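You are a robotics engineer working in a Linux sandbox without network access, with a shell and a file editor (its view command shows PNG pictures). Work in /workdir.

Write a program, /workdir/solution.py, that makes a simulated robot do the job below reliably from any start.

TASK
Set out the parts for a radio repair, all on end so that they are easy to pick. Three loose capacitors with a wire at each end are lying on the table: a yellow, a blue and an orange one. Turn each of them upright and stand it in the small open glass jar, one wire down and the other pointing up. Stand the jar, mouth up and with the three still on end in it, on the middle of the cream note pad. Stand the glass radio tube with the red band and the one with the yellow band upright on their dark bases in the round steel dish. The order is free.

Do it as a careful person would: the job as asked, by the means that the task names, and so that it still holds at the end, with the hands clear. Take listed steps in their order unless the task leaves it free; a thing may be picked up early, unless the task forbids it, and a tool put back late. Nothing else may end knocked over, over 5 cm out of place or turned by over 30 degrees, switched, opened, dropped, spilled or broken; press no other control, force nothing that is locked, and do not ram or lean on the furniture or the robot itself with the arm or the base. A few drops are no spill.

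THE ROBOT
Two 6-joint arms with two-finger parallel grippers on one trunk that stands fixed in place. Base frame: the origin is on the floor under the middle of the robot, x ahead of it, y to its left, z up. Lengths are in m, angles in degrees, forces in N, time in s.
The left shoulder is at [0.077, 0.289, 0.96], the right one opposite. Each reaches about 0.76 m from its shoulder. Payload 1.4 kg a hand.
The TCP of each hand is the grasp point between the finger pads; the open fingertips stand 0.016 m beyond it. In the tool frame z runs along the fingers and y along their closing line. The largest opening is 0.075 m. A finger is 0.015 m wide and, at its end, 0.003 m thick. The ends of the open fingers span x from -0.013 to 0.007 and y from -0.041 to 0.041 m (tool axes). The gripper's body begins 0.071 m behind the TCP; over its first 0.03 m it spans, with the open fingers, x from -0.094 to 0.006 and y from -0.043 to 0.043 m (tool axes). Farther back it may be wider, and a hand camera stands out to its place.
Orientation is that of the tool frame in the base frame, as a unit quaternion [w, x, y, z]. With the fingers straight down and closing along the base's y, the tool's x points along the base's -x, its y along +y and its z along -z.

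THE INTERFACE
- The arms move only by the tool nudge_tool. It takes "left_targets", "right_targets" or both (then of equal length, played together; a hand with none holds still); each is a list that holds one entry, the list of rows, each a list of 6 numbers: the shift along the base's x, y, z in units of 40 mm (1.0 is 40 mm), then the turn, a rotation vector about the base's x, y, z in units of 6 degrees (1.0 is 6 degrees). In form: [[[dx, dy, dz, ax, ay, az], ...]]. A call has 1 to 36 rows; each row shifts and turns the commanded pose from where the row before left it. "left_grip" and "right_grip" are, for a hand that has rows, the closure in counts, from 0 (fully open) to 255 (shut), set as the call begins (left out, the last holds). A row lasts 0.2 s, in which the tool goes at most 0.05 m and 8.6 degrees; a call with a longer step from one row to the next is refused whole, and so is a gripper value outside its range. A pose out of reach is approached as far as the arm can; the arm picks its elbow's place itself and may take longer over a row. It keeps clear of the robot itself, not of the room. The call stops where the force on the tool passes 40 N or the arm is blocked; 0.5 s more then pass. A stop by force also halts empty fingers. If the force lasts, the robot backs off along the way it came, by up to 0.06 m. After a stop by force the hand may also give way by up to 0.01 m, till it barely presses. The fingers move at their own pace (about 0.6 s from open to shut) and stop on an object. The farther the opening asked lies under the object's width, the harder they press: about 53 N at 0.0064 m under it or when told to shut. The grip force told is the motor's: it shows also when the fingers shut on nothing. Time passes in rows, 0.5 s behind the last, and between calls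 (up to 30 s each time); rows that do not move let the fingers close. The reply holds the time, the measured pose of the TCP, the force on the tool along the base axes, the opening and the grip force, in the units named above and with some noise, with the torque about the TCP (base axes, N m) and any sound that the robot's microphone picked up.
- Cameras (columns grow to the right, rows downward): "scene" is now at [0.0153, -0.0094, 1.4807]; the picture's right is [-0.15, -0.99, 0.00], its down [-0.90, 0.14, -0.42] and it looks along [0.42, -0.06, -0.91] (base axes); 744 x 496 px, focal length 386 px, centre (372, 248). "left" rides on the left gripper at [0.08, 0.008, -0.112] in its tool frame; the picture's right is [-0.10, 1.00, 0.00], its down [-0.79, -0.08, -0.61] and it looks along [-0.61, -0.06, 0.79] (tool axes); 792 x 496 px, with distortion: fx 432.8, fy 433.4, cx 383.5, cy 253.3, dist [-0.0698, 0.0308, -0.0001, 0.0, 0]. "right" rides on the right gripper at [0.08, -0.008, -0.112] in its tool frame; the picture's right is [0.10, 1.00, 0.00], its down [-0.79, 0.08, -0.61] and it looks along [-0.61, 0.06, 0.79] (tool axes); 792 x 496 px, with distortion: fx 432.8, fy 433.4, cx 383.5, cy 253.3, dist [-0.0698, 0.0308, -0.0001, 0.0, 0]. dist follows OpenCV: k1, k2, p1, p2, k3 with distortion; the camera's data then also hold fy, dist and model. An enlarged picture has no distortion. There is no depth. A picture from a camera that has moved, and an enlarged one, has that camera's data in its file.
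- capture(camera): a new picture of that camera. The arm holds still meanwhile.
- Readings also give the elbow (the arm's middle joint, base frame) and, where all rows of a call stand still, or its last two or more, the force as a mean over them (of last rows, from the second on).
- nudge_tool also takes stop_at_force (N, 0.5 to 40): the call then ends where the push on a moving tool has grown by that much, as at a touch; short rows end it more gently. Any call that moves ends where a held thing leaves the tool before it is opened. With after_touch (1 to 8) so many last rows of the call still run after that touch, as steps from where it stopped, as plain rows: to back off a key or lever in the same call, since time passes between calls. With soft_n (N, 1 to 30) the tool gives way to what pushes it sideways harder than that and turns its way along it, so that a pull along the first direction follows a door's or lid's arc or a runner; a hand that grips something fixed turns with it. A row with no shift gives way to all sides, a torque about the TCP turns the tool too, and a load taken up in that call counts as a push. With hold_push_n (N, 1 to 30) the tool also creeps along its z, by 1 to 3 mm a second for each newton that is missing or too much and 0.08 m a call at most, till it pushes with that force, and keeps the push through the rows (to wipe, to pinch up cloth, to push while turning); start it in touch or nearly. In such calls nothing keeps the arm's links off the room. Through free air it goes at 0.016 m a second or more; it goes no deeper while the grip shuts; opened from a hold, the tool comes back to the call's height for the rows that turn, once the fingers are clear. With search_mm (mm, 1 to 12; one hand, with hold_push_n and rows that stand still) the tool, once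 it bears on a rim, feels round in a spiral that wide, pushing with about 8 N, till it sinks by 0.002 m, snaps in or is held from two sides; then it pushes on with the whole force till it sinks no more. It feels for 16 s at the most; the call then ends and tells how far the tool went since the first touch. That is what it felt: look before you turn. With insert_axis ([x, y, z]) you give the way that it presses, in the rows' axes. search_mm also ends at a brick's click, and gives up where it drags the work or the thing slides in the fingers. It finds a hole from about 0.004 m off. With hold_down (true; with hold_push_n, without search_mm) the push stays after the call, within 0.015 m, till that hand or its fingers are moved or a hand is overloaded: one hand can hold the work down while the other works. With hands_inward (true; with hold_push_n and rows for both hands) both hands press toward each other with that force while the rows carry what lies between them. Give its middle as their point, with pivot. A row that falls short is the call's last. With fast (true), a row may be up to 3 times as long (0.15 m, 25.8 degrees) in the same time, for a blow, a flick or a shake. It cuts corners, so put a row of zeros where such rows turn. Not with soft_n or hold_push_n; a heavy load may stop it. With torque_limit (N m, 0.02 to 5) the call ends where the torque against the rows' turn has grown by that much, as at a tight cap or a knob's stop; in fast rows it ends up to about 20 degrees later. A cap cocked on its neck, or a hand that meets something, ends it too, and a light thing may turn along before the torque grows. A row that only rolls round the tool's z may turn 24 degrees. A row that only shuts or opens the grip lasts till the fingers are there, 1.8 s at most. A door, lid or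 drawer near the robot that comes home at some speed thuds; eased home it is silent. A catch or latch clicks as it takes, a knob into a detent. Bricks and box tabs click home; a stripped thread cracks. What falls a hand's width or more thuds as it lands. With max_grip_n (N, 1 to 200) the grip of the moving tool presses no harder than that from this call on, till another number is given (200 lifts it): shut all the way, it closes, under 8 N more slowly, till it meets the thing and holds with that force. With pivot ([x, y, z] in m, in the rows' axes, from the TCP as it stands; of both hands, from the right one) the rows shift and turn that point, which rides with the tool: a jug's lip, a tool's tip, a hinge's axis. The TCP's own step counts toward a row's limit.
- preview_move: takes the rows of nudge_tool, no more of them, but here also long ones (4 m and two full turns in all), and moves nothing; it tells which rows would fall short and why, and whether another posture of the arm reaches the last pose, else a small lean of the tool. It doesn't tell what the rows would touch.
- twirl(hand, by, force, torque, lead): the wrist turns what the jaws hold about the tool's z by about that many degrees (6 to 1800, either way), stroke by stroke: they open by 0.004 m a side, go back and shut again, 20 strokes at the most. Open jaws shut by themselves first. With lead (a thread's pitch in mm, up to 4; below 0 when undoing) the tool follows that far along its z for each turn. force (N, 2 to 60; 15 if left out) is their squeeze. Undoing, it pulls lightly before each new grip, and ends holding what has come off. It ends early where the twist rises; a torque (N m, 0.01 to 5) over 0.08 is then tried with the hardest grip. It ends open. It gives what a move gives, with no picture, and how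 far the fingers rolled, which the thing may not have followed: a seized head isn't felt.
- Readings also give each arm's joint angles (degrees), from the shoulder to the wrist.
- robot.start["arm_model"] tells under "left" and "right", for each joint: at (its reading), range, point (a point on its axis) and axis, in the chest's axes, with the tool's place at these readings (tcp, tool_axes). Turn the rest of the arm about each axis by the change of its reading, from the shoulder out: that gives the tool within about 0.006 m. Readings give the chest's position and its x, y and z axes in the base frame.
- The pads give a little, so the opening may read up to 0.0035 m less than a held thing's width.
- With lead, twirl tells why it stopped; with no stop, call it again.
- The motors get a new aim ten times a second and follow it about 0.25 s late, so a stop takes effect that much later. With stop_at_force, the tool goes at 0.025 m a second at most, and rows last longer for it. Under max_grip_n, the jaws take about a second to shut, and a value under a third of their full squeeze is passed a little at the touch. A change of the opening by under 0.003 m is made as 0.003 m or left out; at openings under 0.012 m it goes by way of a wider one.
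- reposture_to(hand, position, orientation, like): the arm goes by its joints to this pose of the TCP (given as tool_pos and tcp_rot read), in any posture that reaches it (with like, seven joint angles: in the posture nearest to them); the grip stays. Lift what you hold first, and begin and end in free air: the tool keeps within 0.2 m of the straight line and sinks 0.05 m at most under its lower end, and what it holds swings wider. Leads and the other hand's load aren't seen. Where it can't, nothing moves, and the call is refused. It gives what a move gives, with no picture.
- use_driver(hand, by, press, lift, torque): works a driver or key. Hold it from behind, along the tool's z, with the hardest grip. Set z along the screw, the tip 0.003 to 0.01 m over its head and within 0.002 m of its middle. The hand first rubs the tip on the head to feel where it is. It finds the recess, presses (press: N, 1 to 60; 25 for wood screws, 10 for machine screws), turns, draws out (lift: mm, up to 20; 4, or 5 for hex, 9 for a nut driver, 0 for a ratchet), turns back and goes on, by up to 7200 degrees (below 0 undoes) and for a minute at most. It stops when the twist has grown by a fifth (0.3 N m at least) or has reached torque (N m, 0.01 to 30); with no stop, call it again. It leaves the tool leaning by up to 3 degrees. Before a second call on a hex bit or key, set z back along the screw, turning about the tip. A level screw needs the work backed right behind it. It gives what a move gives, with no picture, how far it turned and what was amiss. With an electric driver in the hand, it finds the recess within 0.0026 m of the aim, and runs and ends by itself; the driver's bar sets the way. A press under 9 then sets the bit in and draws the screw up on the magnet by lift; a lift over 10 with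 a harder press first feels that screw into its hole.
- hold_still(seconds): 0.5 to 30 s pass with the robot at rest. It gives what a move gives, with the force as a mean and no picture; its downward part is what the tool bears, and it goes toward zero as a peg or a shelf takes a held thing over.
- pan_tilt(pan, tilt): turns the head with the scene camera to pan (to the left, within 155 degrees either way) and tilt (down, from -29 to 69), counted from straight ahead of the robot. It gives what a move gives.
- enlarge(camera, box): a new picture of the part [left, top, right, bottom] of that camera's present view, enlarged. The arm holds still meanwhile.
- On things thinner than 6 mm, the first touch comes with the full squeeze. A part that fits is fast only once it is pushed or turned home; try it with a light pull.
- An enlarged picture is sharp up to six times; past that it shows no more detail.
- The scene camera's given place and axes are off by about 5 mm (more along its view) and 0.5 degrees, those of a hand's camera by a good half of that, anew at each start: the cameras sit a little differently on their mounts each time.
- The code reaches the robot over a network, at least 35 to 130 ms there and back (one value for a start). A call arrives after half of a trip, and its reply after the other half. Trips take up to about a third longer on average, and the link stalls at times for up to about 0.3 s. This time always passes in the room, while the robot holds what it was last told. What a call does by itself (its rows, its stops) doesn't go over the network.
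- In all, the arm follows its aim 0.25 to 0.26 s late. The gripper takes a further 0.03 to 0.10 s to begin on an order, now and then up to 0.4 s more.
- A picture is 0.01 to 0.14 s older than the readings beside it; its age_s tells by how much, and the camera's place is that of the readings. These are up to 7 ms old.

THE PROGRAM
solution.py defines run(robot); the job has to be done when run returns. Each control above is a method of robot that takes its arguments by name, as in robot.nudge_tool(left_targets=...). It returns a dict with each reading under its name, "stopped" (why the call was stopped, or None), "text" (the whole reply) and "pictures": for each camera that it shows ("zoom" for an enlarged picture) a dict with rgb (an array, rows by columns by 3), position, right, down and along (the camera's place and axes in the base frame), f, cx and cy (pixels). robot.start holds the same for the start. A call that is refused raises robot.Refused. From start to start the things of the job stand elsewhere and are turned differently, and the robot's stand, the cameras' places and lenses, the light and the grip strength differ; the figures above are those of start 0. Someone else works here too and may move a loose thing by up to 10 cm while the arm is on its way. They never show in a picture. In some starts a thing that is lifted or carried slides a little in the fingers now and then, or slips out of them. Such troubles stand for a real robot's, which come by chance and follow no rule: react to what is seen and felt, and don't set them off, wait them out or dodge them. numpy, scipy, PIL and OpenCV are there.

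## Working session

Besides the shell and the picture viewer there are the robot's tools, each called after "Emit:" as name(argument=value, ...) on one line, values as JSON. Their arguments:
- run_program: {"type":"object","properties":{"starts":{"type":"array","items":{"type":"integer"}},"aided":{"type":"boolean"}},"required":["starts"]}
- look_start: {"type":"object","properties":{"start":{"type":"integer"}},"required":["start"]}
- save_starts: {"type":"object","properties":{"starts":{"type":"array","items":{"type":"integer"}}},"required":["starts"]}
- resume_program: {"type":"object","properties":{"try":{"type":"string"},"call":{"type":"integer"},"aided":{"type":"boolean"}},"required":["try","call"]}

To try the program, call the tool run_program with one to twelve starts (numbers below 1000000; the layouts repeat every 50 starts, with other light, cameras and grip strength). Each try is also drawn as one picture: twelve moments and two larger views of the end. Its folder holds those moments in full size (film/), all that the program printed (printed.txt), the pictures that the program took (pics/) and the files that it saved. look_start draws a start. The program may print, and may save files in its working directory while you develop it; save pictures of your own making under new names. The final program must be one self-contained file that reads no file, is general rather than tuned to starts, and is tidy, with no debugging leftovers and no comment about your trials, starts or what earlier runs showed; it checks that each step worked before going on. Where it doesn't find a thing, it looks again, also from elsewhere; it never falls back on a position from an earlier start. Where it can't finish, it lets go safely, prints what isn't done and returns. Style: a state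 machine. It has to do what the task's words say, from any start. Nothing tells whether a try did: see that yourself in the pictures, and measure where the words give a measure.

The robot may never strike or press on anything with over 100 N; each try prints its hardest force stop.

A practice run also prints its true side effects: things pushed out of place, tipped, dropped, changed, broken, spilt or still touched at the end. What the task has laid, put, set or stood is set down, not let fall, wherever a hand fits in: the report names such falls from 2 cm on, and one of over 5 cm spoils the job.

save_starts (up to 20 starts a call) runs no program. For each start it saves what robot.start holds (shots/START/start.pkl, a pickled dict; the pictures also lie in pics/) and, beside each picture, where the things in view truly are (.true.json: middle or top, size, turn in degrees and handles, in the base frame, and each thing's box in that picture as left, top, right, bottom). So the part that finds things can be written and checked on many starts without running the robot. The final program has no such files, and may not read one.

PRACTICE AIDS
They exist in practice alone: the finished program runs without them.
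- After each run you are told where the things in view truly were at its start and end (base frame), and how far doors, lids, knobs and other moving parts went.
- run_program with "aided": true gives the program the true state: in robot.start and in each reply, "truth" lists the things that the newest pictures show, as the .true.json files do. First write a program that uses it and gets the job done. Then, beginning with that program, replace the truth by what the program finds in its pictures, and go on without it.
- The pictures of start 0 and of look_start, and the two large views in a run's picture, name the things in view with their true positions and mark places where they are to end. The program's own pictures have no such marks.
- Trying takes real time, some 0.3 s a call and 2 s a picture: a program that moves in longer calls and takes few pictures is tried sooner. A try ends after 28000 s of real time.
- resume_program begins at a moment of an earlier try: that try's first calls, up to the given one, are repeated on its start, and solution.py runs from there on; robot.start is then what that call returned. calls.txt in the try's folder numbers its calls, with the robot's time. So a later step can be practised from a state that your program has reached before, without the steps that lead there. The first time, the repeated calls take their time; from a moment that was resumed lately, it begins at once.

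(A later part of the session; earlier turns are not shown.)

```bash
cd /workdir && cat src/d*.py src/e*.py
```

```text
# ---------------------------------------------------------------- the estimate

@dataclass(frozen=True)
class Posture:
    """Joint angles as read, and the side (-1 to 1) of each joint's play that they lie on."""
    q: np.ndarray
    play: np.ndarray = 0.0


def cross_matrix(v):
    return np.array([[0, -v[2], v[1]], [v[2], 0, -v[0]], [-v[1], v[0], 0]])


def carried(rate, lever):
    """The twist of a point of a rigid body, from that of a point `lever` before it."""
    return np.vstack([rate[:3] - cross_matrix(lever) @ rate[3:], rate[3:]])


class World:
    """A Kalman filter over the poses of the things and the errors of arms and cameras."""

    DRIFT = DEG * np.array([0.05, 0.08, 0.08, 0.12, 0.12, 0.12])
    DRIFT_WAY = 40 * DEG
    ARM_ERRORS = {
        "zero": DEG * np.array([0.7, 0.7, 0.7, 2.5, 2.0, 2.7]),
        "sag": DEG * np.array([0.0, 0.6, 0.6, 1.0, 1.0, 0.0]),
        "lash": DEG * np.array([0.0, 0.0, 0.0, 0.2, 0.2, 0.0]),
        "play": DEG * np.array([0.12, 0.04, 0.04, 0.05, 0.05, 0.1]),
        "drift": DRIFT,
        "base": MM * np.array([11.0, 5.0, 6.0]),
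        "mount": np.r_[2 * MM, 2 * MM, 3 * MM, np.full(3, 0.35 * DEG)],
    }
    HEAD_ERROR = np.r_[5 * MM, 5 * MM, 10 * MM, np.full(3, 0.6 * DEG)]

    def __init__(self, chains, mounts, things):
        self.chains, self.mounts, self.things = chains, mounts, things
        sizes = {"head": 6, **{thing: 6 for thing in things}}
        sizes.update({(side, name): len(spread) for side in SIDES for name, spread in self.ARM_ERRORS.items()})
        ends = np.cumsum(list(sizes.values()))
        self.blocks = {key: slice(end - size, end) for (key, size), end in zip(sizes.items(), ends)}
        self.x, self.P = np.zeros(ends[-1]), np.zeros((ends[-1], ends[-1]))
        self.last_q = {side: chains[side].at for side in SIDES}
        self._reset("head", 0.0, np.diag(self.HEAD_ERROR))
        for side in SIDES:
            self.forget_arm(side)

    def __getitem__(self, key):
        return self.x[self.blocks[key]]

    def _reset(self, key, value, root):
        block = self.blocks[key]
        self.x[block] = value
        self.P[block, :] = self.P[:, block] = 0.0
        self.P[block, block] = root @ root.T

    def forget_arm(self, side):
        for name, spread in self.ARM_ERRORS.items():
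            self._reset((side, name), 0.0, np.diag(spread))

    def put(self, thing, pose, spread, axes=np.eye(3), holder=None):
        """Starts a thing's estimate anew; `spread` is its doubt along and about the axes."""
        thing.frame, thing.holder = pose.R, holder
        self._reset(thing, np.r_[pose.p, 0, 0, 0], np.kron(np.eye(2), axes) * spread)

    def loosen(self, key, spread):
        block = self.blocks[key]
        self.P[block, block] += np.diag(np.square(spread))

    def pose(self, thing):
        """A thing's pose on the bench or, while it is held, in the tool frame."""
        return Pose(self[thing][:3].copy(), turn(self[thing][3:]) @ thing.frame)

    # -- arms and cameras

    def _joint_terms(self, side, posture):
        tool, _, jacobian = self.chains[side].forward(posture.q)
        weight_at = tool.R @ [-0.03, 0.0, -0.09]
        load = -carried(jacobian, weight_at)[2] / 0.3
        return {"zero": np.ones(6), "sag": load, "lash": np.tanh(load / 0.03), "play": posture.play,
                "drift": np.ones(6)}

    def _joint_errors(self, side, terms):
        return sum(term * self[side, name] for name, term in terms.items())

    def tool_and_rate(self, side, posture):
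        """Where the tool truly is, and how that changes with the state."""
        terms = self._joint_terms(side, posture)
        pose, _, jacobian = self.chains[side].forward(posture.q + self._joint_errors(side, terms))
        rate = np.zeros((6, len(self.x)))
        for name, term in terms.items():
            rate[:, self.blocks[side, name]] = jacobian * term
        rate[:3, self.blocks[side, "base"]] = np.eye(3)
        return pose.shifted(self[side, "base"]), rate

    def tool(self, side, posture):
        return self.tool_and_rate(side, posture)[0]

    def joints_for(self, side, pose, play=0.0):
        """The readings at which the tool truly has this pose, or None."""
        q = self.chains[side].inverse(pose.shifted(-self[side, "base"]))
        if q is None:
            return None
        return q - self._joint_errors(side, self._joint_terms(side, Posture(q - self[side, "zero"], play)))

    def camera(self, view):
        """Where a view's camera truly was, and how that changes with the state."""
        if view.side is None:
            key, given, rate = "head", view.camera, np.zeros((6, len(self.x)))
        else:
            tool, rate = self.tool_and_rate(view.side, view.posture)
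            key, given = (view.side, "mount"), tool @ self.mounts[view.side]
            rate = carried(rate, given.p - tool.p)
        rate[:, self.blocks[key]] = np.kron(np.eye(2), given.R)
        return given @ Pose(self[key][:3], turn(self[key][3:])), rate

    def drift(self, side, q):
        """What the arm's model leaves out changes with the posture."""
        keep = np.exp(-np.linalg.norm(q - self.last_q[side]) / self.DRIFT_WAY - 0.02)
        block = self.blocks[side, "drift"]
        self.x[block] *= keep
        self.P[block, :] *= keep
        self.P[:, block] *= keep
        self.P[block, block] += np.diag(self.DRIFT ** 2) * (1 - keep ** 2)
        self.last_q[side] = q

    def correct(self, prior, residuals, rates, noise):
        """One step of the iterated filter; returns how unlikely the prior makes the new state."""
        x, P = prior
        inverse = np.linalg.inv(rates @ P @ rates.T + noise)
        pull = rates.T @ inverse @ (residuals + rates @ (self.x - x))
        self.x = x + P @ pull
        self.P = P - P @ rates.T @ inverse @ rates @ P
        self.P = (self.P + self.P.T) / 2
        return pull @ P @ pull

    def snapshot(self):
        return self.x.copy(), self.P.copy()

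    def restore(self, snapshot):
        self.x, self.P = (part.copy() for part in snapshot)


class Sighting:
    """Matches the things of the world with one view, and corrects the world by it."""

    GOOD, GOOD_IN_HAND = 0.5, 0.3
    SURPRISING = 25
    SLIDE = np.r_[4 * MM, 0.8 * MM, 4 * MM, 1.5 * DEG, 6 * DEG, 1.5 * DEG]

    def __init__(self, world, view, wanted=()):
        self.world, self.view, self.wanted = world, view, wanted
        self.surprise = 0.0
        self.refresh()

    def refresh(self):
        """Takes up the present estimate."""
        self.camera, self.camera_rate = self.world.camera(self.view)
        if self.view.side:
            self.tool, self.tool_rate = self.world.tool_and_rate(self.view.side, self.view.posture)
        self.screens = {thing: self._placed(thing)[0].inverse() for thing in self.world.things
                        if thing.frame is not None and thing.holder in (None, self.view.side)}

    def _placed(self, thing):
        """A thing's pose and its rate; None stands for the gripper itself."""
        if thing is None:
            return self.tool, self.tool_rate
        pose, rate, axes = self.world.pose(thing), np.zeros_like(self.camera_rate), np.eye(3)
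        if thing.holder:
            rate, axes = carried(self.tool_rate, self.tool.R @ pose.p), self.tool.R
            pose = self.tool @ pose
        rate[:, self.world.blocks[thing]] = np.kron(np.eye(2), axes)
        return pose, rate

    def _hidden(self, thing, points):
        """Which of a thing's points lie behind another thing or behind the gripper."""
        hidden = np.zeros(len(points), bool)
        for other, to_other in self.screens.items():
            if other is not thing:
                hidden |= other.hides(to_other.apply(self.camera.p), to_other.apply(points))
        if not self.view.side:
            return hidden
        to_tool, width = self.tool.inverse(), self.view.width
        eye, points = to_tool.apply(self.camera.p), to_tool.apply(points)
        hidden |= HAND_SOLIDS[0].hides(eye, points, 3 * MM)
        for side in (-1, 1):
            hidden |= FINGER_SOLID.hides(from_finger(eye, side, width), from_finger(points, side, width), MM)
        return hidden

    def marks(self, thing, pose):
        if thing is None:
            features = [Feature("outline", "dark", 0.2, on_finger(FINGERTIP, side, self.view.width))
                        for side in (-1, 1)]
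            hidden = lambda points: points[:, 2] < -3 * MM
        else:
            features = thing.features
            hidden = lambda points: self._hidden(thing, pose.apply(points))
        traced = (self.view.trace(feature, self.camera.inverse() @ pose, hidden) for feature in features)
        return [marks for marks in traced if marks is not None]

    def _pixel_rates(self, points, pose, rate):
        """How the pixels of a thing's points change with the state."""
        places = pose.apply(points)
        x, y, z = self.camera.inverse().apply(places).T
        zero = np.zeros(len(z))
        by_place = np.stack([np.column_stack([1 / z, zero, -x / z ** 2]),
                             np.column_stack([zero, 1 / z, -y / z ** 2])], axis=1)
        by_place = self.view.focal[0] * by_place @ self.camera.R.T
        return (by_place @ (rate[:3] - self.camera_rate[:3])
                + np.cross((places - pose.p)[:, None], by_place) @ rate[3:]
                - np.cross((places - self.camera.p)[:, None], by_place) @ self.camera_rate[3:])

    def best_shift(self, traced, shifts, costs=0.0, slack=2.5):
        """The shift at which the telling marks fit best, and how well."""
        fits = [np.clip(self.view.response(marks, shifts, slack), -0.5, 1.2).mean(axis=0) * marks.share
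                for marks in traced if marks.feature.telling]
        scores = np.sum(fits, axis=0) / share_of(traced)
        best = np.argmax(scores - costs)
        return shifts[best], scores[best]

    def search(self, thing):
        """Looks for a thing as far around its expected place as the doubt reaches.

        Too little of it in sight gives no verdict; of those wanted, a little will do.
        """
        pose, rate = self._placed(thing)
        traced = self.marks(thing, pose)
        if share_of(traced) < (0.12 if thing in self.wanted else 0.55):
            return None, None
        rates = self._pixel_rates(traced[0].points.mean(axis=0, keepdims=True), pose, rate)[0]
        doubt = rates @ self.world.P @ rates.T + np.eye(2) * 1.5 ** 2
        reach = np.minimum(3.5 * np.sqrt(np.diag(doubt)), 150)
        step = max(1.0, reach.max() / 60)
        shifts = np.stack(np.meshgrid(*(np.arange(-r, r, step) for r in reach)), axis=-1).reshape(-1, 2)
        distances = np.einsum("ij,jk,ik->i", shifts, np.linalg.inv(doubt), shifts)
        inside = distances < 3.5 ** 2
        return self.best_shift(traced, shifts[inside], 0.015 * distances[inside], 2.0 + step / 2)

    def fit(self, shifts, prior):
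        """Fits the state to the marks of these things, each of which lies off by its shift."""
        for stage, reach in enumerate((7, 4, 3)):
            residuals, rates, noises = [], [], []
            for thing, shift in shifts.items():
                pose, rate = self._placed(thing)
                shift = shift if stage == 0 else np.zeros(2)
                for marks in self.marks(thing, pose):
                    offsets, found = self.view.offsets(marks, shift, reach)
                    if found.sum() < 3:
                        continue
                    offsets, normals = offsets[found], marks.normals[found]
                    misfits = offsets - normals @ shift
                    misfits -= np.median(misfits)
                    common = 0.3 + marks.feature.doubt * marks.scale
                    swell = 0.0 if marks.feature.style == "line" else 2 * common
                    noises.append(np.diag(1 + (misfits / (reach / 4)) ** 2) + swell ** 2
                                  + common ** 2 * normals @ normals.T)
                    residuals.append(offsets)
                    rates.append(np.einsum("ij,ijk->ik", normals,
                                           self._pixel_rates(marks.points[found], pose, rate)))
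            if residuals:
                self.surprise = self.world.correct(prior, np.concatenate(residuals), np.vstack(rates),
                                                   block_diag(*noises))
                self.refresh()

    def _match_once(self, things):
        self.refresh()
        prior, found, missed = self.world.snapshot(), [], []
        for thing in things:
            shift, score = self.search(thing)
            if score is None:
                continue
            if score < (self.GOOD_IN_HAND if thing is not None and thing.holder else self.GOOD):
                missed.append(thing)
                continue
            self.fit({**{other: np.zeros(2) for other in found}, thing: shift}, prior)
            found.append(thing)
        return found, missed

    def match(self, things):
        """Returns the things that were found, and those that should have been but were not."""
        side = self.view.side
        if side is None:
            return self._match_once(things)
        held = [thing for thing in things if thing is not None and thing.holder]
        self.world.drift(side, self.view.posture.q)
        for thing in held:
            self.world.loosen(thing, self.SLIDE / 8)
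        before = self.world.snapshot()
        found, missed = self._match_once(things)
        if missed or self.surprise > self.SURPRISING:
            first, surprised = self.world.snapshot(), self.surprise > self.SURPRISING
            self.world.restore(before)
            self.world.loosen((side, "drift"), 6 * World.DRIFT)
            for thing in held:
                self.world.loosen(thing, self.SLIDE)
            found_now, missed_now = self._match_once(things)
            if len(found_now) + surprised > len(found):
                return found_now, missed_now
            self.world.restore(first)
            self.refresh()
        return found, missed


# ---------------------------------------------------------------- finding things

CELL = MM
MAP_X, MAP_Y = np.arange(0.18, 0.80, CELL), np.arange(-0.66, 0.66, CELL)
FAR_EDGE = 0.74
LOW = 5 * MM


def on_map(row, column, height=0.0):
    return np.stack(np.broadcast_arrays(MAP_X[0] + row * CELL, MAP_Y[0] + column * CELL, TABLE + height), axis=-1)


def cell_of(points):
    return np.round((points[..., :2] - [MAP_X[0], MAP_Y[0]]) / CELL).clip(-5000, 5000).astype(np.int32)


def disc(radius):
    return cv2.getStructuringElement(cv2.MORPH_ELLIPSE, (2 * round(radius / CELL) + 1,) * 2)


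def ring_mean(chart, radius, width, weight=np.ones_like):
    """The mean of a chart over a ring around each of its cells, weighted by the bearing."""
    span = np.arange(-int((radius + width) / CELL), int((radius + width) / CELL) + 1) * CELL
    ring = np.abs(np.hypot(span[:, None], span) - radius) < width / 2
    kernel = ring * weight(np.arctan2(span, span[:, None])) / ring.sum()
    return cv2.filter2D(chart.astype(np.float32), -1, kernel.astype(np.float32))


def peaks(chart, count, least):
    """The places of a chart's highest peaks."""
    tops = (chart == cv2.dilate(chart, np.ones((21, 21), np.uint8))) & (chart > least)
    rows, columns = np.nonzero(tops & (MAP_X < FAR_EDGE)[:, None])
    best = np.argsort(-chart[rows, columns])[:count]
    return on_map(rows[best], columns[best])


def blobs(mask, gap, least, most):
    """The cells of each patch of a mask whose area (m^2) lies in a range, small gaps closed."""
    mask = cv2.morphologyEx(mask.astype(np.uint8), cv2.MORPH_CLOSE, disc(gap))
    _, labels, stats, _ = cv2.connectedComponentsWithStats(mask)
    for label, (left, top, width, height, area) in enumerate(stats):
        if label and least < area * CELL ** 2 < most:
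            rows, columns = np.nonzero(labels[top:top + height, left:left + width] == label)
            yield on_map(rows + top, columns + left)


def standing(place, heading=0.0, height=0.0):
    return Pose(np.r_[place[:2], TABLE + height], turn(UP * heading))


def lying(place, heading, height):
    return Pose(np.r_[place[:2], TABLE + height], axes_along(level(heading), UP))


def leaning(thing, jar, azimuth, tip=None, gap=0.0):
    """A capacitor in the jar, leaning to the rim; `tip` is its lower end's offset from the middle."""
    at_rim = level(azimuth) * (JAR_NECK - thing.width / 2 - gap)
    tip = at_rim - level(azimuth) * 5.5 * MM if tip is None else tip
    axis = unit(at_rim + UP * (JAR_HEIGHT - JAR_FLOOR) - tip)
    return Pose(jar.p + UP * JAR_FLOOR + tip + axis * WIRE_END, axes_along(axis))


class Survey:
    """Finds things anywhere in a view: colours and circles propose poses, the marks judge them."""

    SHIFTS = np.stack(np.meshgrid(*[np.arange(-4.0, 4.5)] * 2), axis=-1).reshape(-1, 2)
    SURE = {"pad": 0.75, "dish": 0.7, "jar": 0.75, "tube": 0.68, "capacitor": 0.75}

    def __init__(self, sighting):
        self.sighting, self.view = sighting, sighting.view
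        self.lookups = {}

    def chart(self, colour, height):
        """A colour field as a map of the level at this height over the bench."""
        if height not in self.lookups:
            places = on_map(np.arange(len(MAP_X))[:, None], np.arange(len(MAP_Y)), height)
            pixels = self.view.project(self.sighting.camera.inverse().apply(places)).astype(np.float32)
            self.lookups[height] = pixels, self.view.contains(pixels, 0)
        pixels, inside = self.lookups[height]
        return self.view.sample(colour, pixels) * inside

    def edges(self, height):
        """The strength and the bearing of the change of brightness."""
        along_x, along_y = np.gradient(cv2.GaussianBlur(self.chart("grey", height), (0, 0), 0.8))
        return np.hypot(along_x, along_y), np.arctan2(along_y, along_x)

    def shade(self, clouds, height, margin):
        """The cells of the map at this height that the clouds of points cover in this view."""
        eye, mask = self.sighting.camera.p, np.zeros((len(MAP_X), len(MAP_Y)), np.uint8)
        for cloud in clouds:
            cast = eye + (cloud - eye) * (TABLE + height - eye[2]) / np.minimum(cloud[:, 2:] - eye[2], -MM)
            cv2.fillConvexPoly(mask, cv2.convexHull(cell_of(cast)[:, ::-1].copy()), 1)
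        return cv2.dilate(mask, disc(margin)) > 0

    def best(self, thing, poses, slack=1.8, least=None):
        """The pose that the picture bears out best, or None, and its score."""
        winner, top = None, least or self.SURE[thing.kind]
        for pose in poses:
            traced = self.sighting.marks(thing, pose)
            if pose.p[0] > FAR_EDGE or share_of(traced) < (1.2 if thing.kind == "tube" else 0.55):
                continue
            shift, score = self.sighting.best_shift(traced, self.SHIFTS * slack / 1.8, slack=slack)
            if score > top:
                way = self.sighting.camera.R[:, :2] @ shift / traced[0].scale
                sight = pose.p - self.sighting.camera.p
                winner, top = pose.shifted(way - sight * way[2] / sight[2]), score
        return winner, top

    def find_pad(self, thing):
        """At each cream patch of about its size, in its middle or with one corner in common."""
        area, poses = PAD_SIZE[0] * PAD_SIZE[1], []
        for cells in blobs(self.chart("cream", LOW) > 0.05, 2 * MM, 0.4 * area, 1.6 * area):
            centre, size, angle = cv2.minAreaRect((cells[:, :2] / MM).astype(np.float32))
            middle = standing(np.array(centre) * MM, (angle + 90 * (size[0] < size[1])) * DEG)
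            spare = (np.array([max(size), min(size), 0]) * MM - PAD_SIZE) / 2
            poses += [middle.shifted(middle.R @ (spare * way)) for way in box((-1, 0, 1), (-1, 0, 1), (0,))]
        return self.best(thing, poses)[0]

    def find_dish(self, thing):
        height, radius = DISH_RIM
        strength, bearing = self.edges(height)
        score = sum(ring_mean(np.minimum(strength, 0.03) * wave(2 * bearing), radius, 5 * MM,
                              lambda angle, wave=wave: wave(2 * angle)) for wave in (np.cos, np.sin))
        return self.best(thing, [standing(place) for place in peaks(score, 2, 0.0135)])[0]

    def find_jar(self, thing, floor):
        height, radius = JAR_RING
        olive = np.minimum(self.chart("olive", height), 0.06)
        score = ring_mean(olive, radius, 3 * MM) - np.maximum(ring_mean(olive, radius - 7 * MM, 4 * MM),
                                                              ring_mean(olive, radius + 7 * MM, 4 * MM))
        poses = [standing(place, height=floor(place)) for place in peaks(score, 4, 0.005)]
        return self.best(thing, poses)[0]

    def _fallen_tube(self, thing, band):
        """The lying pose, found coarse to fine, of a tube whose band has about this middle."""
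        scale = self.view.focal[0] / np.linalg.norm(band - self.sighting.camera.p)
        heading = 0.0
        for offs, slack in ((range(0, 360, 12), 3.5 * MM * scale), (range(-12, 13, 3), 2 * MM * scale)):
            pose, _ = self.best(thing, [lying(band - level(way) * BAND_HEIGHT, way, band[2] - TABLE)
                                        for way in heading + np.array(offs) * DEG], slack, least=0.2)
            if pose is None:
                return []
            band, heading = pose.apply(UP * BAND_HEIGHT), heading_of(pose.axis)
        return [pose]

    def _patches(self, colour, height, floor, least, most):
        """The middle of each patch of a colour that lies this high over its floor, and the sight to it."""
        for cells in blobs(self.chart(colour, height) > 0.25, 2 * MM, least, most):
            middle = cells.mean(axis=0) + height * UP
            sight = middle - self.sighting.camera.p
            yield middle + sight * floor(middle) / sight[2], sight

    def find_tube(self, thing, floor):
        """Upright or lying, at each patch of the colour of the band or of the cap."""
        upright, fallen, top = [], [], thing.profile[-1, 0] - 2 * MM
        for band, sight in self._patches(thing.colour, BAND_HEIGHT, floor, 40 * MM ** 2, 1200 * MM ** 2):
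            upright += [standing(band + level(heading_of(sight)) * behind, height=floor(band))
                        for behind in (9 * MM, 14 * MM)]
            fallen += self._fallen_tube(thing, band + sight * (thing.width / 2 - BAND_HEIGHT) / sight[2])
        for cap, _ in self._patches("yellow", top, floor, 20 * MM ** 2, 200 * MM ** 2):
            upright.append(standing(cap, height=floor(cap)))
        upright, upright_score = self.best(thing, upright)
        fallen, fallen_score = self.best(thing, fallen)
        return fallen if upright is None or fallen_score > upright_score + 0.15 else upright

    def find_capacitor(self, thing, floor, taken):
        """A lying capacitor, anywhere but in front of the `taken` clouds."""
        mask = (self.chart(thing.colour, LOW) > 0.3) & ~self.shade(taken, LOW, MM)
        poses = []
        for cells in blobs(mask, 2 * MM, 110 * MM ** 2, 900 * MM ** 2):
            middle = cells.mean(axis=0)
            long_way = np.linalg.svd(cells - middle, full_matrices=False)[2][0]
            poses += [lying(middle, heading_of(long_way) + off, floor(middle) + thing.width / 2)
                      for off in (-8 * DEG, 0.0, 8 * DEG)]
        return self.best(thing, poses)[0]

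    def find_in_jar(self, thing, jar):
        tips = [np.zeros(3)] + [level(way) * 13 * MM for way in np.arange(0, 360, 60) * DEG]
        return self.best(thing, [leaning(thing, jar, azimuth, tip)
                                 for azimuth in np.arange(0, 360, 20) * DEG for tip in tips])[0]

    def clutter(self, known):
        """Points on whatever else lies on the bench, and each cell's distance from it or the edge."""
        grey = self.chart("grey", LOW)
        bright = cv2.morphologyEx((grey > 0.7).astype(np.uint8), cv2.MORPH_OPEN, disc(8 * MM))
        outlines = cv2.findContours(bright, cv2.RETR_EXTERNAL, cv2.CHAIN_APPROX_SIMPLE)[0]
        bench = cv2.fillConvexPoly(np.zeros_like(bright), cv2.convexHull(max(outlines, key=cv2.contourArea)), 1)
        bench = cv2.erode(np.maximum.accumulate(bench, axis=0), disc(18 * MM))
        foreign = ((self.edges(LOW)[0] > 0.045) & ~self.shade(known, LOW, 10 * MM)
                   | (grey < 0.6) & ~self.shade(known, LOW, 25 * MM)) & (bench > 0)
        foreign = cv2.morphologyEx(foreign.astype(np.uint8), cv2.MORPH_CLOSE, disc(4 * MM))
        outlines = cv2.findContours(foreign, cv2.RETR_EXTERNAL, cv2.CHAIN_APPROX_SIMPLE)[0]
        foreign = cv2.drawContours(np.zeros_like(foreign), [o for o in outlines if cv2.arcLength(o, True) > 30],
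                                   -1, 1, cv2.FILLED)
        girth = cv2.dilate(cv2.distanceTransform(foreign, cv2.DIST_L2, 3), disc(8 * MM)) * CELL
        rows, columns = np.nonzero(foreign[::4, ::4])
        heights = np.clip(1.5 * girth[::4, ::4][rows, columns], 4 * MM, 32 * MM)
        return on_map(4 * rows, 4 * columns, heights), cv2.distanceTransform(bench & (1 - foreign), cv2.DIST_L2, 3) * CELL
```

```bash
cd /workdir && cat src/f*.py src/g*.py
```

```text
# ---------------------------------------------------------------- moving an arm

FAST, CAREFUL, GENTLE = 30 * MM, 12 * MM, 4 * MM


def tool_as_read(reply, side):
    quaternion = np.roll(reply[f"{side}_tcp_rot"], -1)
    return Pose(np.array(reply[f"{side}_tool_pos"]), Rotation.from_quat(quaternion).as_matrix())


class Arm:
    """Moves one arm. Each joint is led by its friction, so that it comes to rest where it should."""

    FRICTION = DEG * np.array([0.12, 0.6, 0.33, 0.13, 0.22, 0.2])
    STILL = [[0.0] * 6]

    def __init__(self, robot, side, chain, world):
        self.robot, self.side, self.chain, self.world = robot, side, chain, world
        self.slack = np.zeros(6)
        self._read(robot.start)

    def _read(self, reply):
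        self.q = self.chain.inverse(tool_as_read(reply, self.side))
        if self.q is None:
            self.q = np.radians(reply[f"{self.side}_joint angles"])[self.chain.moving]
        self.width = reply[f"{self.side}_width"]

    @property
    def posture(self):
        return Posture(self.q, np.clip(self.slack / self.FRICTION, -1, 1))

    @property
    def pose(self):
        return self.world.tool(self.side, self.posture)

    def _nudge(self, rows, **options):
        try:
            reply = self.robot.nudge_tool(**{f"{self.side}_targets": [rows]}, **options)
        except self.robot.Refused as refusal:
            raise Setback(f"the {self.side} arm refused a move: {refusal}") from refusal
        self._read(reply)
        if reply["stopped"]:
            self.slack = np.zeros(6)
            raise Setback(f"the {self.side} arm stopped: {reply['stopped']}")

    def _paced(self, path, step):
        """The path, resampled to rows that set off and end softly."""
        poses = [self.chain.forward(q)[0] for q in path]
        efforts = [max(np.linalg.norm(b.p - a.p), np.linalg.norm(turn_vector(b.R @ a.R.T)) * FAST / (5 * DEG))
                   for a, b in zip(poses, poses[1:])]
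        marks = np.r_[0, np.cumsum(efforts) + 1e-9]
        count = int(marks[-1] / step) + 2
        speeds = np.minimum(np.minimum(np.arange(1, count + 1), np.arange(count, 0, -1)) / 2, 1)
        spots = np.r_[0, np.cumsum(speeds)] / speeds.sum() * marks[-1]
        return np.column_stack([np.interp(spots, marks, joint) for joint in path.T])

    def follow(self, path, step, pressing=False):
        """Goes through these joint angles; raises a Setback where it is stopped or falls short."""
        path = self._paced(np.vstack([self.q, path]), step)
        moving = np.ptp(path, axis=0) > 0.06 * DEG
        commands = [self.chain.forward(self.q + self.slack)[0]]
        for before, after in zip(path, path[1:]):
            self.slack = np.where(moving & (after != before), self.FRICTION * np.sign(after - before), self.slack)
            commands.append(self.chain.forward(after + self.slack)[0])
        rows = [np.r_[(b.p - a.p) / (40 * MM), turn_vector(b.R @ a.R.T) / (6 * DEG)].tolist()
                for a, b in zip(commands, commands[1:])] + 2 * self.STILL
        for first in range(0, len(rows), 36):
            self._nudge(rows[first:first + 36])
        self.slack += path[-1] - self.q
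        if not pressing:
            self._learn_offset()
        if np.linalg.norm(self.chain.forward(path[-1])[0].p - self.chain.forward(self.q)[0].p) > 25 * MM:
            raise Setback(f"the {self.side} arm fell short of its aim")

    def _learn_offset(self):
        """In free air, what a joint lags beyond its friction is an offset that later commands keep."""
        self.slack = np.clip(self.slack, -self.FRICTION, self.FRICTION)

    def line_to(self, pose, step, pressing=False):
        play = self.posture.play
        path = [self.world.joints_for(self.side, spot, play) for spot in self.pose.line_to(pose)]
        if any(q is None for q in path):
            raise Setback(f"the {self.side} arm cannot reach that far")
        self.follow(path, step, pressing)

    def settle_at(self, pose, step=CAREFUL, within=2 * MM):
        """Goes straight to a pose and takes out what is left of the error."""
        for _ in range(3):
            here = self.pose
            if np.linalg.norm(here.p - pose.p) < within and np.linalg.norm(turn_vector(here.R @ pose.R.T)) < 2 * DEG:
                return
            self.line_to(pose, step)

    def feel_to(self, pose, step=CAREFUL / 2):
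        """A short move on which something may be in the way; returns whether the hand got there."""
        way = unit(pose.p - self.pose.p)
        self.line_to(pose, step, pressing=True)
        if (pose.p - self.pose.p) @ way > 4 * MM:
            self.line_to(pose.shifted(way * MM), step, pressing=True)
        short = (pose.p - self.pose.p) @ way
        if short < 3 * MM:
            self._learn_offset()
        return short < 5 * MM

    def touch_down(self, pose, reach=16 * MM):
        """Lowers the hand to a pose, and on past it, until it is held up; it then presses lightly."""
        for depth in np.arange(4 * MM, reach, 3 * MM):
            self.line_to(pose.shifted(-UP * depth), GENTLE, pressing=True)
            if self.pose.p[2] - (pose.p[2] - depth) > 2.5 * MM:
                return
        raise Setback(f"the {self.side} hand felt nothing under it")

    def open_to(self, width):
        closure = int(np.clip(round(255 * (1 - width / OPEN)), 0, 255))
        self._nudge(5 * self.STILL, **{f"{self.side}_grip": closure})

    def grip(self, force):
        self._nudge(9 * self.STILL, max_grip_n=force, **{f"{self.side}_grip": 255})


# ---------------------------------------------------------------- the bench as it is seen

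class Bench:
    """Takes the pictures and keeps what is known of the things."""

    SURVEY_FOCAL = 900

    def __init__(self, robot):
        self.robot = robot
        start = robot.start
        chest = pose_from(start["chest position"], *start["chest axes"])
        self.chains = {side: Chain(start["arm_model"][side], chest) for side in SIDES}
        self.mounts = {side: tool_as_read(start, side).inverse() @ camera_of(start["pictures"][side])
                       for side in SIDES}
        self.things = things_of_the_job()
        self.capacitors, self.tubes = self.things[:3], self.things[4:6]
        self.jar, self.pad, self.dish = self.things[3], self.things[6], self.things[7]
        self.world = World(self.chains, self.mounts, self.things)
        self.samples = {side: [start["pictures"][side]] for side in SIDES}
        self.head_white = None
        self.clutter, self.room = np.zeros((0, 3)), None
        self.missed_in_jar = []

    # -- what is known

    def pose(self, thing):
        return self.world.pose(thing)

    def on_bench(self):
        return [thing for thing in self.things if thing.frame is not None and not thing.holder]

    def cloud(self, thing):
        return self.pose(thing).apply(thing.surface)

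    def is_upright(self, thing):
        return abs(self.pose(thing).axis[2]) > 0.7

    def floor(self, place):
        """The height over the bench of what a thing at this place rests on."""
        if self.dish.frame is not None and flat_distance(place, self.pose(self.dish).p) < DISH_RIM[1]:
            return DISH_FLOOR[0]
        if self.pad.frame is not None and (abs(self.pose(self.pad).inverse().apply(place)[:2]) < PAD_SIZE[:2] / 2).all():
            return PAD_SIZE[2]
        return 0.0

    def in_jar(self, thing):
        return (thing.kind == "capacitor" and thing in self.on_bench() and self.jar.frame is not None
                and self.is_upright(thing) and flat_distance(self.pose(thing).p, self.pose(self.jar).p) < 25 * MM)

    def riders(self, thing):
        """What goes along when this thing is moved."""
        return [other for other in self.capacitors if thing is self.jar and self.in_jar(other)]

    def rest(self, thing, pose, doubt=5 * MM):
        """Notes that a thing stands or lies at about this pose."""
        upright = abs(pose.axis[2]) > 0.7
        if upright and thing.kind == "capacitor":
            height, tilt = 1.5 * MM, 6 * DEG
        elif upright or thing.kind == "capacitor":
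            height, tilt = 0.25 * MM, 0.3 * DEG
        else:
            height, tilt = 0.5 * MM, 3 * DEG
        self.world.put(thing, pose, np.r_[doubt, doubt, height, tilt, tilt, 6 * DEG])

    def settled(self, thing, pose):
        """The pose that a thing comes to when it is let go just over a level floor."""
        floor = self.floor(pose.p)
        if abs(pose.axis[2]) > 0.7 and thing.kind != "capacitor":
            return standing(pose.p, height=floor)
        return lying(pose.p, heading_of(pose.axis), floor + thing.width / 2)

    # -- pictures

    def head_view(self):
        """The whole bench, from two enlargements of the head camera's picture."""
        scene = self.robot.start["pictures"]["scene"]
        height, width = np.array(scene["rgb"].shape[:2]) * scene["f"] / self.SURVEY_FOCAL
        tiles = [self.robot.enlarge(camera="scene", box=[left, scene["cy"] - height / 2, left + width,
                                                         scene["cy"] + height / 2])["pictures"]["zoom"]
                 for left in (scene["cx"] - width, scene["cx"])]
        if self.head_white is None:
            self.head_white = white_of(tiles)
        return Sighting(self.world, View(stitched(*tiles), self.head_white))

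    def hand_view(self, arm, wanted=()):
        picture = self.robot.capture(camera=arm.side)["pictures"][arm.side]
        if len(self.samples[arm.side]) < 5:
            self.samples[arm.side].append(picture)
        view = View(picture, white_of(self.samples[arm.side]))
        q = arm.chain.inverse(view.camera @ self.mounts[arm.side].inverse())
        view.side, view.width = arm.side, arm.width
        view.posture = Posture(arm.q if q is None else q, arm.posture.play)
        return Sighting(self.world, view, wanted)

    def look(self, arm, wanted=(), fingertips=False):
        """Corrects the estimate by a picture of the hand's camera; returns (found, missed)."""
        held = [thing for thing in self.things if thing.holder == arm.side]
        return self.hand_view(arm, wanted).match(self.on_bench() + held + [None] * fingertips)

    def look_into_jar(self, arm):
        """Finds anew how the capacitors lean in the jar, which shifts whenever one of them is touched."""
        for thing in self.riders(self.jar):
            self.rest(thing, self.pose(thing), 4 * MM)
        self.world.loosen(self.jar, np.r_[3 * MM, 3 * MM, 0, 0, 0, 0])
        sighting = self.hand_view(arm)
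        _, missed = sighting.match(self.on_bench())
        for thing in self.riders(self.jar):
            pose = Survey(sighting).find_in_jar(thing, self.pose(self.jar)) if thing in missed else None
            if pose is not None:
                self.rest(thing, pose)
        _, self.missed_in_jar = sighting.match(self.on_bench())

    def find(self, survey, thing):
        if thing.kind == "pad":
            return survey.find_pad(thing)
        if thing.kind == "dish":
            return survey.find_dish(thing)
        if thing.kind == "jar":
            return survey.find_jar(thing, self.floor)
        if thing.kind == "tube":
            return survey.find_tube(thing, self.floor)
        if self.jar in self.on_bench():
            pose = survey.find_in_jar(thing, self.pose(self.jar))
            if pose is not None:
                return pose
        taken = [self.cloud(other) for other in self.tubes + [self.jar] if other in self.on_bench()]
        return survey.find_capacitor(thing, self.floor, taken)

    def lost(self):
        return [thing for thing in self.things if thing.frame is None]

    def search(self, sighting, things):
        """Forgets where these things were, and looks for them all over a view."""
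        for thing in things:
            thing.frame = None
        for thing in reversed(self.things):
            if thing in things:
                sighting.refresh()
                pose = self.find(Survey(sighting), thing)
                if pose is not None:
                    self.rest(thing, pose)
        sighting.match(self.on_bench())

    def survey(self, arms_away=True):
        """Looks the bench over with the head camera; returns the things that are not where they were.

        The capacitors in the jar may hide each other, so one is given up only if a hand missed it, too.
        """
        sighting = self.head_view()
        before = self.world.snapshot()
        _, missed = sighting.match(self.on_bench())
        self.world.restore(before)
        changed = self.lost() + missed + self.riders(self.jar) * (self.jar in missed)
        in_jar = {thing: self.pose(thing) for thing in self.riders(self.jar)
                  if self.jar not in missed and thing not in self.missed_in_jar}
        self.search(sighting, changed)
        for thing in set(in_jar) & set(self.lost()):
            self.rest(thing, in_jar[thing])
        if arms_away:
            self.clutter, self.room = Survey(sighting).clutter([self.cloud(thing) for thing in self.on_bench()])
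        return changed
```

```bash
cd /workdir && cat src/h*.py
```

```text
# ---------------------------------------------------------------- planning

GRIP_AT = {"capacitor": 9.5 * MM, "tube": 45 * MM, "jar": 27 * MM}
GAPE = {"capacitor": 18 * MM, "tube": 30 * MM, "jar": 26 * MM}
RELEASE_GAPE = {"capacitor": 6 * MM, "tube": 16 * MM, "jar": 20 * MM}
OVER_ALL = TABLE + 125 * MM
OVER_JAR = 72 * MM
RIM_GAPS = (5.5 * MM, 3.5 * MM)
LAST_RIM_GAP = 2 * MM
BACK = 45 * MM
FAR = 30 * MM


def hand_corners(width):
    return np.vstack([on_finger(FINGER, side, width) for side in (-1, 1)] + [solid.points for solid in HAND_SOLIDS])


def lowest(pose, points):
    return pose.apply(points)[:, 2].min()


def hand_clearance(pose, width, cloud):
    """How far the gripper is from the nearest point of a cloud, up to FAR."""
    local = pose.inverse().apply(cloud)
    local = local[(np.abs(local - [0, 0, -0.1]) < [0.105 + FAR, 0.062 + FAR, 0.116 + FAR]).all(axis=1)]
    if not len(local):
        return FAR
    beside = np.column_stack([local[:, 0], np.abs(local[:, 1]) - width / 2, local[:, 2]])
    return min(FAR, FINGER_SOLID.distance(beside).min(), *(solid.distance(local).min() for solid in HAND_SOLIDS))


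def thing_clearance(thing, pose, cloud):
    local = pose.inverse().apply(cloud[np.linalg.norm(cloud - pose.p, axis=1) < 0.1 + FAR])
    local = local[np.hypot(local[:, 0], local[:, 1]) < thing.width / 2 + FAR]
    return min(FAR, thing.distance(local).min()) if len(local) else FAR


def backed(pose, distance):
    return pose.shifted(-pose.axis * distance)


@dataclass(frozen=True)
class Grasp:
    """A way to take a thing. On a lying one the heading counts from the way its axis points."""
    side: str
    thing: Thing
    heading: float
    tilt: float
    lean: float = 0.0
    lying: bool = False

    @property
    def opening(self):
        return min(OPEN, self.thing.width + GAPE[self.thing.kind])

    def is_like(self, other):
        return (self.side, self.thing) == (other.side, other.thing) and abs(wrap(self.heading - other.heading)) < 20 * DEG

    def held_pose(self, pose):
        """The thing's pose, a capacitor's axis pointing to the end that is to go up."""
        if self.thing.kind == "capacitor" and np.cos(self.heading) > 0:
            return Pose(pose.p, pose.R @ np.diag([1.0, -1.0, -1.0]))
        return pose

    def tool_pose(self, pose):
        spot = self.held_pose(pose).apply(UP * GRIP_AT[self.thing.kind])
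        if not self.lying:
            return Pose(spot, hand_axes(self.heading, self.tilt, self.lean))
        axes = hand_axes(heading_of(pose.axis) + self.heading, self.tilt, self.lean)
        depth = min(self.thing.width / 2, 12 * MM)
        tool = Pose(spot - axes @ [2 * MM, 0, 12 * MM], axes)
        tips = np.vstack([on_finger(FINGER[:4], side, self.thing.width) for side in (-1, 1)])
        return tool.shifted(UP * (spot[2] - depth - lowest(tool, tips)))

    def in_hand(self, tool, pose):
        """Where the thing comes to lie in the tool frame when the fingers close on it."""
        held = tool.inverse() @ self.held_pose(pose)
        axis = unit(held.axis * [1, 0, 1])
        spot = held.apply(UP * GRIP_AT[self.thing.kind]) * [1, 0, 1]
        return Pose(spot - axis * GRIP_AT[self.thing.kind], axes_along(axis, (0, 1, 0)))


@dataclass(frozen=True)
class Placing:
    """Where the tool lets a thing go, and from how far along which way it comes down."""
    tool: Pose
    rise: float
    score: float
    base: Thing
    way: np.ndarray


class Planner:
    """Chooses grasps, places and paths that the arms can reach and that keep clear of all else."""

    def __init__(self, bench):
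        self.bench, self.world = bench, bench.world
        self.failed_grasps, self.blocked_ways = [], []

    def cloud(self, near=None, without=()):
        parts = [self.bench.cloud(thing) for thing in self.bench.on_bench() if thing not in without]
        cloud = np.vstack([self.bench.clutter] + parts)
        return cloud if near is None else cloud[flat_distance(cloud, near) < 0.3]

    def bearing(self, side, place):
        return heading_of(place - self.bench.chains[side].points[0])

    def room(self, side, *poses):
        """How far from their limits the joints stay in these poses; below zero out of reach."""
        least = np.inf
        for pose in poses:
            q = self.world.joints_for(side, pose)
            least = min(least, -1.0 if q is None else self.bench.chains[side].room(q))
            if least < 0:
                break
        return least

    # -- grasps

    def _grasp_choices(self, side, thing, any_way):
        """Grasps, each with a cost for how far it is from the best way to hold the thing."""
        pose = self.bench.pose(thing)
        if self.bench.is_upright(thing):
            for off, tilt in itertools.product(range(-90, 91, 15), (20, 30, 40, 48, 56)):
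                yield (Grasp(side, thing, self.bearing(side, pose.p) + off * DEG, tilt * DEG),
                       abs(tilt - 32) / 60 + abs(off) / 300)
            return
        ends = (0, 180) if thing.kind == "capacitor" or any_way else (180,)
        tilts = (0, 15, 30, 45) if any_way else (35, 40, 46)
        skews = (0, -15, 15, -28, 28) if any_way else (0, -12, 12)
        for end, tilt, skew, lean in itertools.product(ends, tilts, skews, (0, -8, 8, -16, 16)):
            yield (Grasp(side, thing, (end + skew) * DEG, tilt * DEG, lean * DEG, lying=True),
                   abs(tilt - 40) / 100 + abs(skew) / 30 + (lean / 15) ** 2)

    def grasps(self, side, thing, any_way=False):
        """The grasps that can be made, with their scores, the best first."""
        pose = self.bench.pose(thing)
        others, own = self.cloud(pose.p, [thing, self.bench.pad]), self.bench.cloud(thing)
        rated = []
        for grasp, cost in self._grasp_choices(side, thing, any_way):
            tool = grasp.tool_pose(pose)
            sweep = [tool, backed(tool, BACK / 2), backed(tool, BACK), tool.shifted(UP * 30 * MM)]
            room = self.room(side, *sweep)
            if room < 2 * DEG or lowest(tool, HAND_SOLIDS[-1].points) < TABLE + 12 * MM:
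                continue
            clear = min(hand_clearance(spot, grasp.opening, others) for spot in sweep)
            cost += 0.5 * sum(grasp.is_like(other) for other in self.failed_grasps)
            if clear > 2 * MM and hand_clearance(tool, grasp.opening, own) > 0:
                rated.append((min(clear / (12 * MM), 1.2) + min(room / (30 * DEG), 0.5) - cost, grasp))
        return sorted(rated, key=lambda pair: -pair[0])

    # -- places

    def _spun(self, side, held, place, axis, spins):
        """The reachable tool poses that bring the held thing's origin and axis there."""
        axes, from_thing = axes_along(axis, UP if abs(axis[2]) < 0.7 else (1, 0, 0)), held.inverse()
        for spin in spins:
            tool = Pose(place, axes @ turn(UP * spin * DEG)) @ from_thing
            if tool.axis[2] < -0.3:
                room = self.room(side, tool)
                if room > DEG:
                    yield tool, min(room / (30 * DEG), 0.5)

    def _set_down(self, side, thing, held, spots, base=None, rise=20 * MM):
        """The best way to set a thing down at one of the spots: (origin, axis, cost)."""
        cloud = self.cloud(spots[0][0] if base else None, [thing, self.bench.pad] + self.bench.riders(thing))
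        opening, best = min(OPEN, thing.width + RELEASE_GAPE[thing.kind]), None
        for place, axis, cost in spots:
            near = cloud[flat_distance(cloud, place) < 0.3]
            spins = range(0, 360, 15) if abs(axis[2]) > 0.7 else (90, 270)
            for tool, ease in self._spun(side, held, place, axis, spins):
                sweep = [tool, tool.shifted(UP * rise / 2), tool.shifted(UP * rise), backed(tool, BACK)]
                if self.room(side, *sweep[2:]) < 0 or lowest(tool, hand_corners(opening)[18:]) < TABLE + 10 * MM:
                    continue
                clear = min(thing_clearance(thing, tool @ held, near),
                            *(hand_clearance(spot, opening, near) for spot in sweep))
                score = (min(clear / (12 * MM), 1.2) + ease - cost
                         - 0.1 * abs(wrap(heading_of(tool.axis) - self.bearing(side, place))))
                if clear > 3 * MM and (best is None or score > best.score):
                    best = Placing(tool, rise, score, base, UP)
        return best

    def on_pad(self, side, thing, held):
        middle = self.bench.pose(self.bench.pad).apply(UP * PAD_SIZE[2])
        return self._set_down(side, thing, held, [(middle, UP, 0.0)], self.bench.pad)

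    def in_dish(self, side, thing, held):
        middle = self.bench.pose(self.bench.dish).p + UP * DISH_FLOOR[0]
        outward = self.bearing(side, middle)
        spots = [(middle + level(outward + off * DEG) * 27 * MM, UP, abs(off) / 400) for off in range(-180, 180, 30)]
        return self._set_down(side, thing, held, spots, self.bench.dish, rise=45 * MM)

    def _ways_into_jar(self, side, thing, held, azimuths):
        """Placings with the capacitor leaning to the rim and as low as the hand fits, by azimuth."""
        jar = self.bench.jar
        place, glass = self.bench.pose(jar), self.bench.cloud(jar)
        around = self.cloud(place.p, [thing, jar, self.bench.pad] + self.bench.riders(jar))
        opening = thing.width + RELEASE_GAPE[thing.kind]
        for (index, azimuth), gap in itertools.product(enumerate(azimuths), RIM_GAPS):
            slot = leaning(thing, place, azimuth, gap=gap)
            for tool, ease in self._spun(side, held, slot.p, slot.axis, range(0, 360, 15)):
                at_rim = tool.shifted(level(azimuth) * (gap - LAST_RIM_GAP))
                drops = list(itertools.dropwhile(
                    lambda drop: hand_clearance(at_rim.shifted(slot.axis * drop), opening, glass) < 4 * MM,
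                    np.arange(2, 15, 2) * MM))
                if not drops or self.room(side, tool.shifted(slot.axis * OVER_JAR)) < 0:
                    continue
                low = tool.shifted(slot.axis * drops[0])
                clear = min(hand_clearance(low, opening, around), lowest(low, hand_corners(opening)) - TABLE - 6 * MM)
                failures = sum(abs(wrap(azimuth - heading_of(way.way))) < 30 * DEG
                               and angle_between(tool.axis, way.tool.axis) < 30 * DEG for way in self.blocked_ways)
                for drop in drops * bool(clear > 4 * MM):
                    score = min(clear / (12 * MM), 1.0) + ease - drop / (9 * MM) - failures
                    yield index, gap, Placing(tool.shifted(slot.axis * drop), OVER_JAR - drop, score, jar, slot.axis)

    def in_jar(self, side, thing, held):
        """The way in that keeps best clear of those that are in, and leaves room for those to come."""
        bench, azimuths = self.bench, np.arange(0, 360, 20) * DEG
        ways = list(self._ways_into_jar(side, thing, held, azimuths))
        if not ways:
            return None
        slots, rim_gaps, placings = zip(*ways)
        slots = np.array(slots)
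        to_thing = [(placing.tool @ held).inverse() for placing in placings]
        shifts, turns = np.array([pose.p for pose in to_thing]), np.array([pose.R.T for pose in to_thing])
        fingers = [held.inverse().apply(on_finger(FINGER, sign, thing.width + MM)) for sign in (-1, 1)]
        swept = [Convex(np.vstack([points, points + UP * OVER_JAR])) for points in fingers]
        body = thing.body.points

        def scores(cloud):
            local = cloud[cloud[:, 2] > bench.pose(bench.jar).p[2] + 28 * MM] @ turns + shifts[:, None]
            girth = np.interp(local[..., 2], body[:, 2].min() - [6 * MM, 0.0], [0.0, thing.width / 2])
            gaps = np.min([flat_distance(local, 0) - girth] + [solid.distance(local) for solid in swept], axis=0)
            gaps = np.minimum(gaps.min(axis=1, initial=FAR), rim_gaps)
            return [placing.score for placing in placings] + gaps / (2 * MM)

        inmates = bench.riders(bench.jar)
        now = scores(np.vstack([np.zeros((0, 3))] + [bench.cloud(other) for other in inmates]))
        later = np.full(len(azimuths), now.max())
        if len(inmates) < 2:
            beside = np.array([np.minimum(now, scores(leaning(thing, bench.pose(bench.jar), azimuth).apply(thing.surface)))
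                               for azimuth in azimuths])
            later = beside.max(axis=1)
            if not inmates:
                last = np.minimum(beside[:, None], beside[None]).max(axis=2)
                later = np.minimum(beside, last[:, slots]).max(axis=1)
            later = (np.roll(later, 1) + later + np.roll(later, -1)) / 3
        best = np.argmax(np.minimum(now, later[slots]) + 0.5 * (now + later[slots]))
        return replace(placings[best], score=now[best])

    def at_goal(self, side, thing, held):
        return {"capacitor": self.in_jar, "tube": self.in_dish, "jar": self.on_pad}[thing.kind](side, thing, held)

    def can_finish(self, side, thing, held):
        if thing.kind == "capacitor":
            return any(self._ways_into_jar(side, thing, held, np.arange(0, 360, 90) * DEG))
        return self.at_goal(side, thing, held) is not None

    def goal_of(self, thing):
        return {"capacitor": self.bench.jar, "tube": self.bench.dish, "jar": self.bench.pad}[thing.kind]

    def finisher(self, thing):
        """The arm that stands nearer to where the thing is to go."""
        return "left" if self.bench.pose(self.goal_of(thing)).p[1] > 0 else "right"

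    def on_free_spot(self, side, thing, held):
        """A free place on the bench from which the finishing arm can take the thing well."""
        finisher = self.finisher(thing)
        shoulder = self.bench.chains[finisher].points[0]
        rows, columns = np.nonzero(self.bench.room[::15, ::15] > 45 * MM)
        places = on_map(15 * rows, 15 * columns)
        known = np.vstack([self.bench.cloud(other) for other in self.bench.on_bench() if other is not thing])
        space = cKDTree(known[:, :2]).query(places[:, :2])[0]
        costs = (np.abs(flat_distance(places, shoulder) - 0.42) / 0.1 - np.minimum(space, 0.1) / 0.05
                 + np.maximum(flat_distance(places, self.bench.chains[side].points[0]) - 0.45, 0) / 0.1)
        costs[(space < 45 * MM) | (flat_distance(places, shoulder) > 0.56)] = np.inf
        spots = []
        for index in np.argsort(costs)[:60:4]:
            place, cost = places[index], costs[index] + 2
            if np.isinf(cost) or self.bench.floor(place):
                continue
            outward = self.bearing(finisher, place)
            if thing.kind != "capacitor":
                spots.append((place, UP, cost))
            if thing.kind == "capacitor" or abs(held.axis[2]) < 0.75:
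                spots += [(place + UP * thing.width / 2, level(outward + (180 + off) * DEG),
                           cost + min(abs(off), 180 - abs(off)) / 100 + (thing.kind != "capacitor"))
                          for off in (0, -25, 25, -50, 50) + (180, -155, 155, -130, 130) * (thing.kind == "capacitor")]
        return self._set_down(side, thing, held, spots) if spots else None

    def choose_grasp(self, thing):
        """A grasp from which the thing can be brought to its goal, or else to a better place."""
        pose, finisher = self.bench.pose(thing), self.finisher(thing)
        sides = sorted(SIDES, key=lambda side: side != finisher)
        direct = []
        for side in sides:
            tried = set()
            for score, grasp in self.grasps(side, thing):
                if grasp.tilt not in tried:
                    tried.add(grasp.tilt)
                    if self.can_finish(side, thing, grasp.in_hand(grasp.tool_pose(pose), pose)):
                        direct.append((score, grasp))
                        break
            if direct and direct[-1][0] > 0.6:
                return direct[-1][1], True
        direct = max(direct, key=lambda pair: pair[0], default=(-np.inf, None))
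        detours = sorted((pair for side in sides for pair in self.grasps(side, thing, any_way=True)[:3]),
                         key=lambda pair: -pair[0])
        for score, grasp in detours:
            if score > direct[0] + 0.5 and self.on_free_spot(grasp.side, thing, grasp.in_hand(grasp.tool_pose(pose), pose)):
                return grasp, False
        return direct[1], True

    # -- paths

    def vantage(self, side, choices):
        """A pose over all things from which the hand's camera sees a place: the first choice in reach."""
        for place, heading, tilt, lean in choices:
            axes = hand_axes(heading, tilt, lean)
            tool = Pose(place + axes[:, 0] * 25 * MM, axes)
            tool = backed(tool, (OVER_ALL - lowest(tool, hand_corners(OPEN))) / -tool.axis[2] + MM)
            if self.room(side, tool) > 2 * DEG and tool.p[0] > 0.2:
                return tool
        return None

    def beside(self, side, hover):
        """A pose near a hover from which the fingers do not hide what stands under the hover."""
        for lift, way in itertools.product((40 * MM, 15 * MM), (-hover.R[:, 0], hover.R[:, 1], -hover.R[:, 1])):
            pose = hover.shifted(level(heading_of(way)) * 70 * MM + UP * lift)
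            if self.room(side, pose) > 0:
                return pose
        return hover

    def climb(self, side, q):
        """Postures that lift the tool by steps: straight up, drawn in, or else by the shoulder alone."""
        chain, path = self.bench.chains[side], [q]
        for _ in range(20):
            pose, least = self.world.tool(side, Posture(path[-1])), min(chain.room(path[-1]), 0.0)
            inward = -level(self.bearing(side, pose.p))
            steps = (self.world.joints_for(side, pose.shifted((UP + inward * pull) * 15 * MM))
                     for pull in (0.0, 0.5, 1.0))
            path.append(next((q for q in steps if q is not None and chain.room(q) >= least),
                             path[-1] + np.eye(6)[1] * chain.signs[1] * 2 * DEG))
        return path

    def _crossings(self, side, first, last):
        """The ways between two postures that the arm can go: straight, and by its joints."""
        chain = self.bench.chains[side]
        start, end = (self.world.tool(side, Posture(q)) for q in (first, last))
        straight = [self.world.joints_for(side, spot) for spot in start.line_to(end, 15 * MM, 5 * DEG)]
        swung = list(np.linspace(first, last, 2 + int(np.abs(last - first).max() / (3 * DEG)))[1:])
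        least = min(chain.room(first), chain.room(last), 0.0) - 2 * DEG
        return [path for path in (straight, swung) if all(q is not None and chain.room(q) > least for q in path)]

    def path(self, arm, goal, high=False):
        """Joint angles to a pose: up, across and down, as low as is clear, or over all things."""
        side = arm.side
        thing = next((thing for thing in self.bench.things if thing.holder == side), None)
        cloud = self.cloud(without=[self.bench.pad])
        corners = hand_corners(arm.width)

        def pose_at(q):
            return self.world.tool(side, Posture(q))

        def clearance(pose):
            gaps = [hand_clearance(pose, arm.width, cloud), lowest(pose, corners) - TABLE]
            if thing:
                held = pose @ self.world.pose(thing)
                gaps += [thing_clearance(thing, held, cloud), lowest(held, thing.surface) - TABLE]
            return min(gaps)

        def is_clear(path, margin, floor=0.0):
            return all(clearance(pose) > margin and lowest(pose, corners) > floor for pose in map(pose_at, path))

        end = self.world.joints_for(side, goal)
        if end is None:
            raise Setback(f"the {side} arm cannot reach that far")
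        climbs = [self.climb(side, q) for q in (arm.q, end)]
        heights = [np.array([pose_at(q).p[2] for q in climb]) for climb in climbs]
        at_ends = min(clearance(arm.pose), clearance(goal), 12 * MM) - 2 * MM
        for height in min(heights[0][0], heights[1][0]) + np.arange(-5 * MM, 0.3, 15 * MM):
            up, down = (climb[:1 + np.count_nonzero(levels < height)] for climb, levels in zip(climbs, heights))
            if not is_clear(down, at_ends):
                break
            short = np.linalg.norm(pose_at(down[-1]).p - pose_at(up[-1]).p) < 0.15
            for across in self._crossings(side, up[-1], down[-1]):
                if is_clear(across, at_ends if short else 12 * MM, (OVER_ALL - 5 * MM) * high):
                    return up[1:] + across + down[-2::-1]
        raise Setback(f"no clear path for the {side} arm")
```

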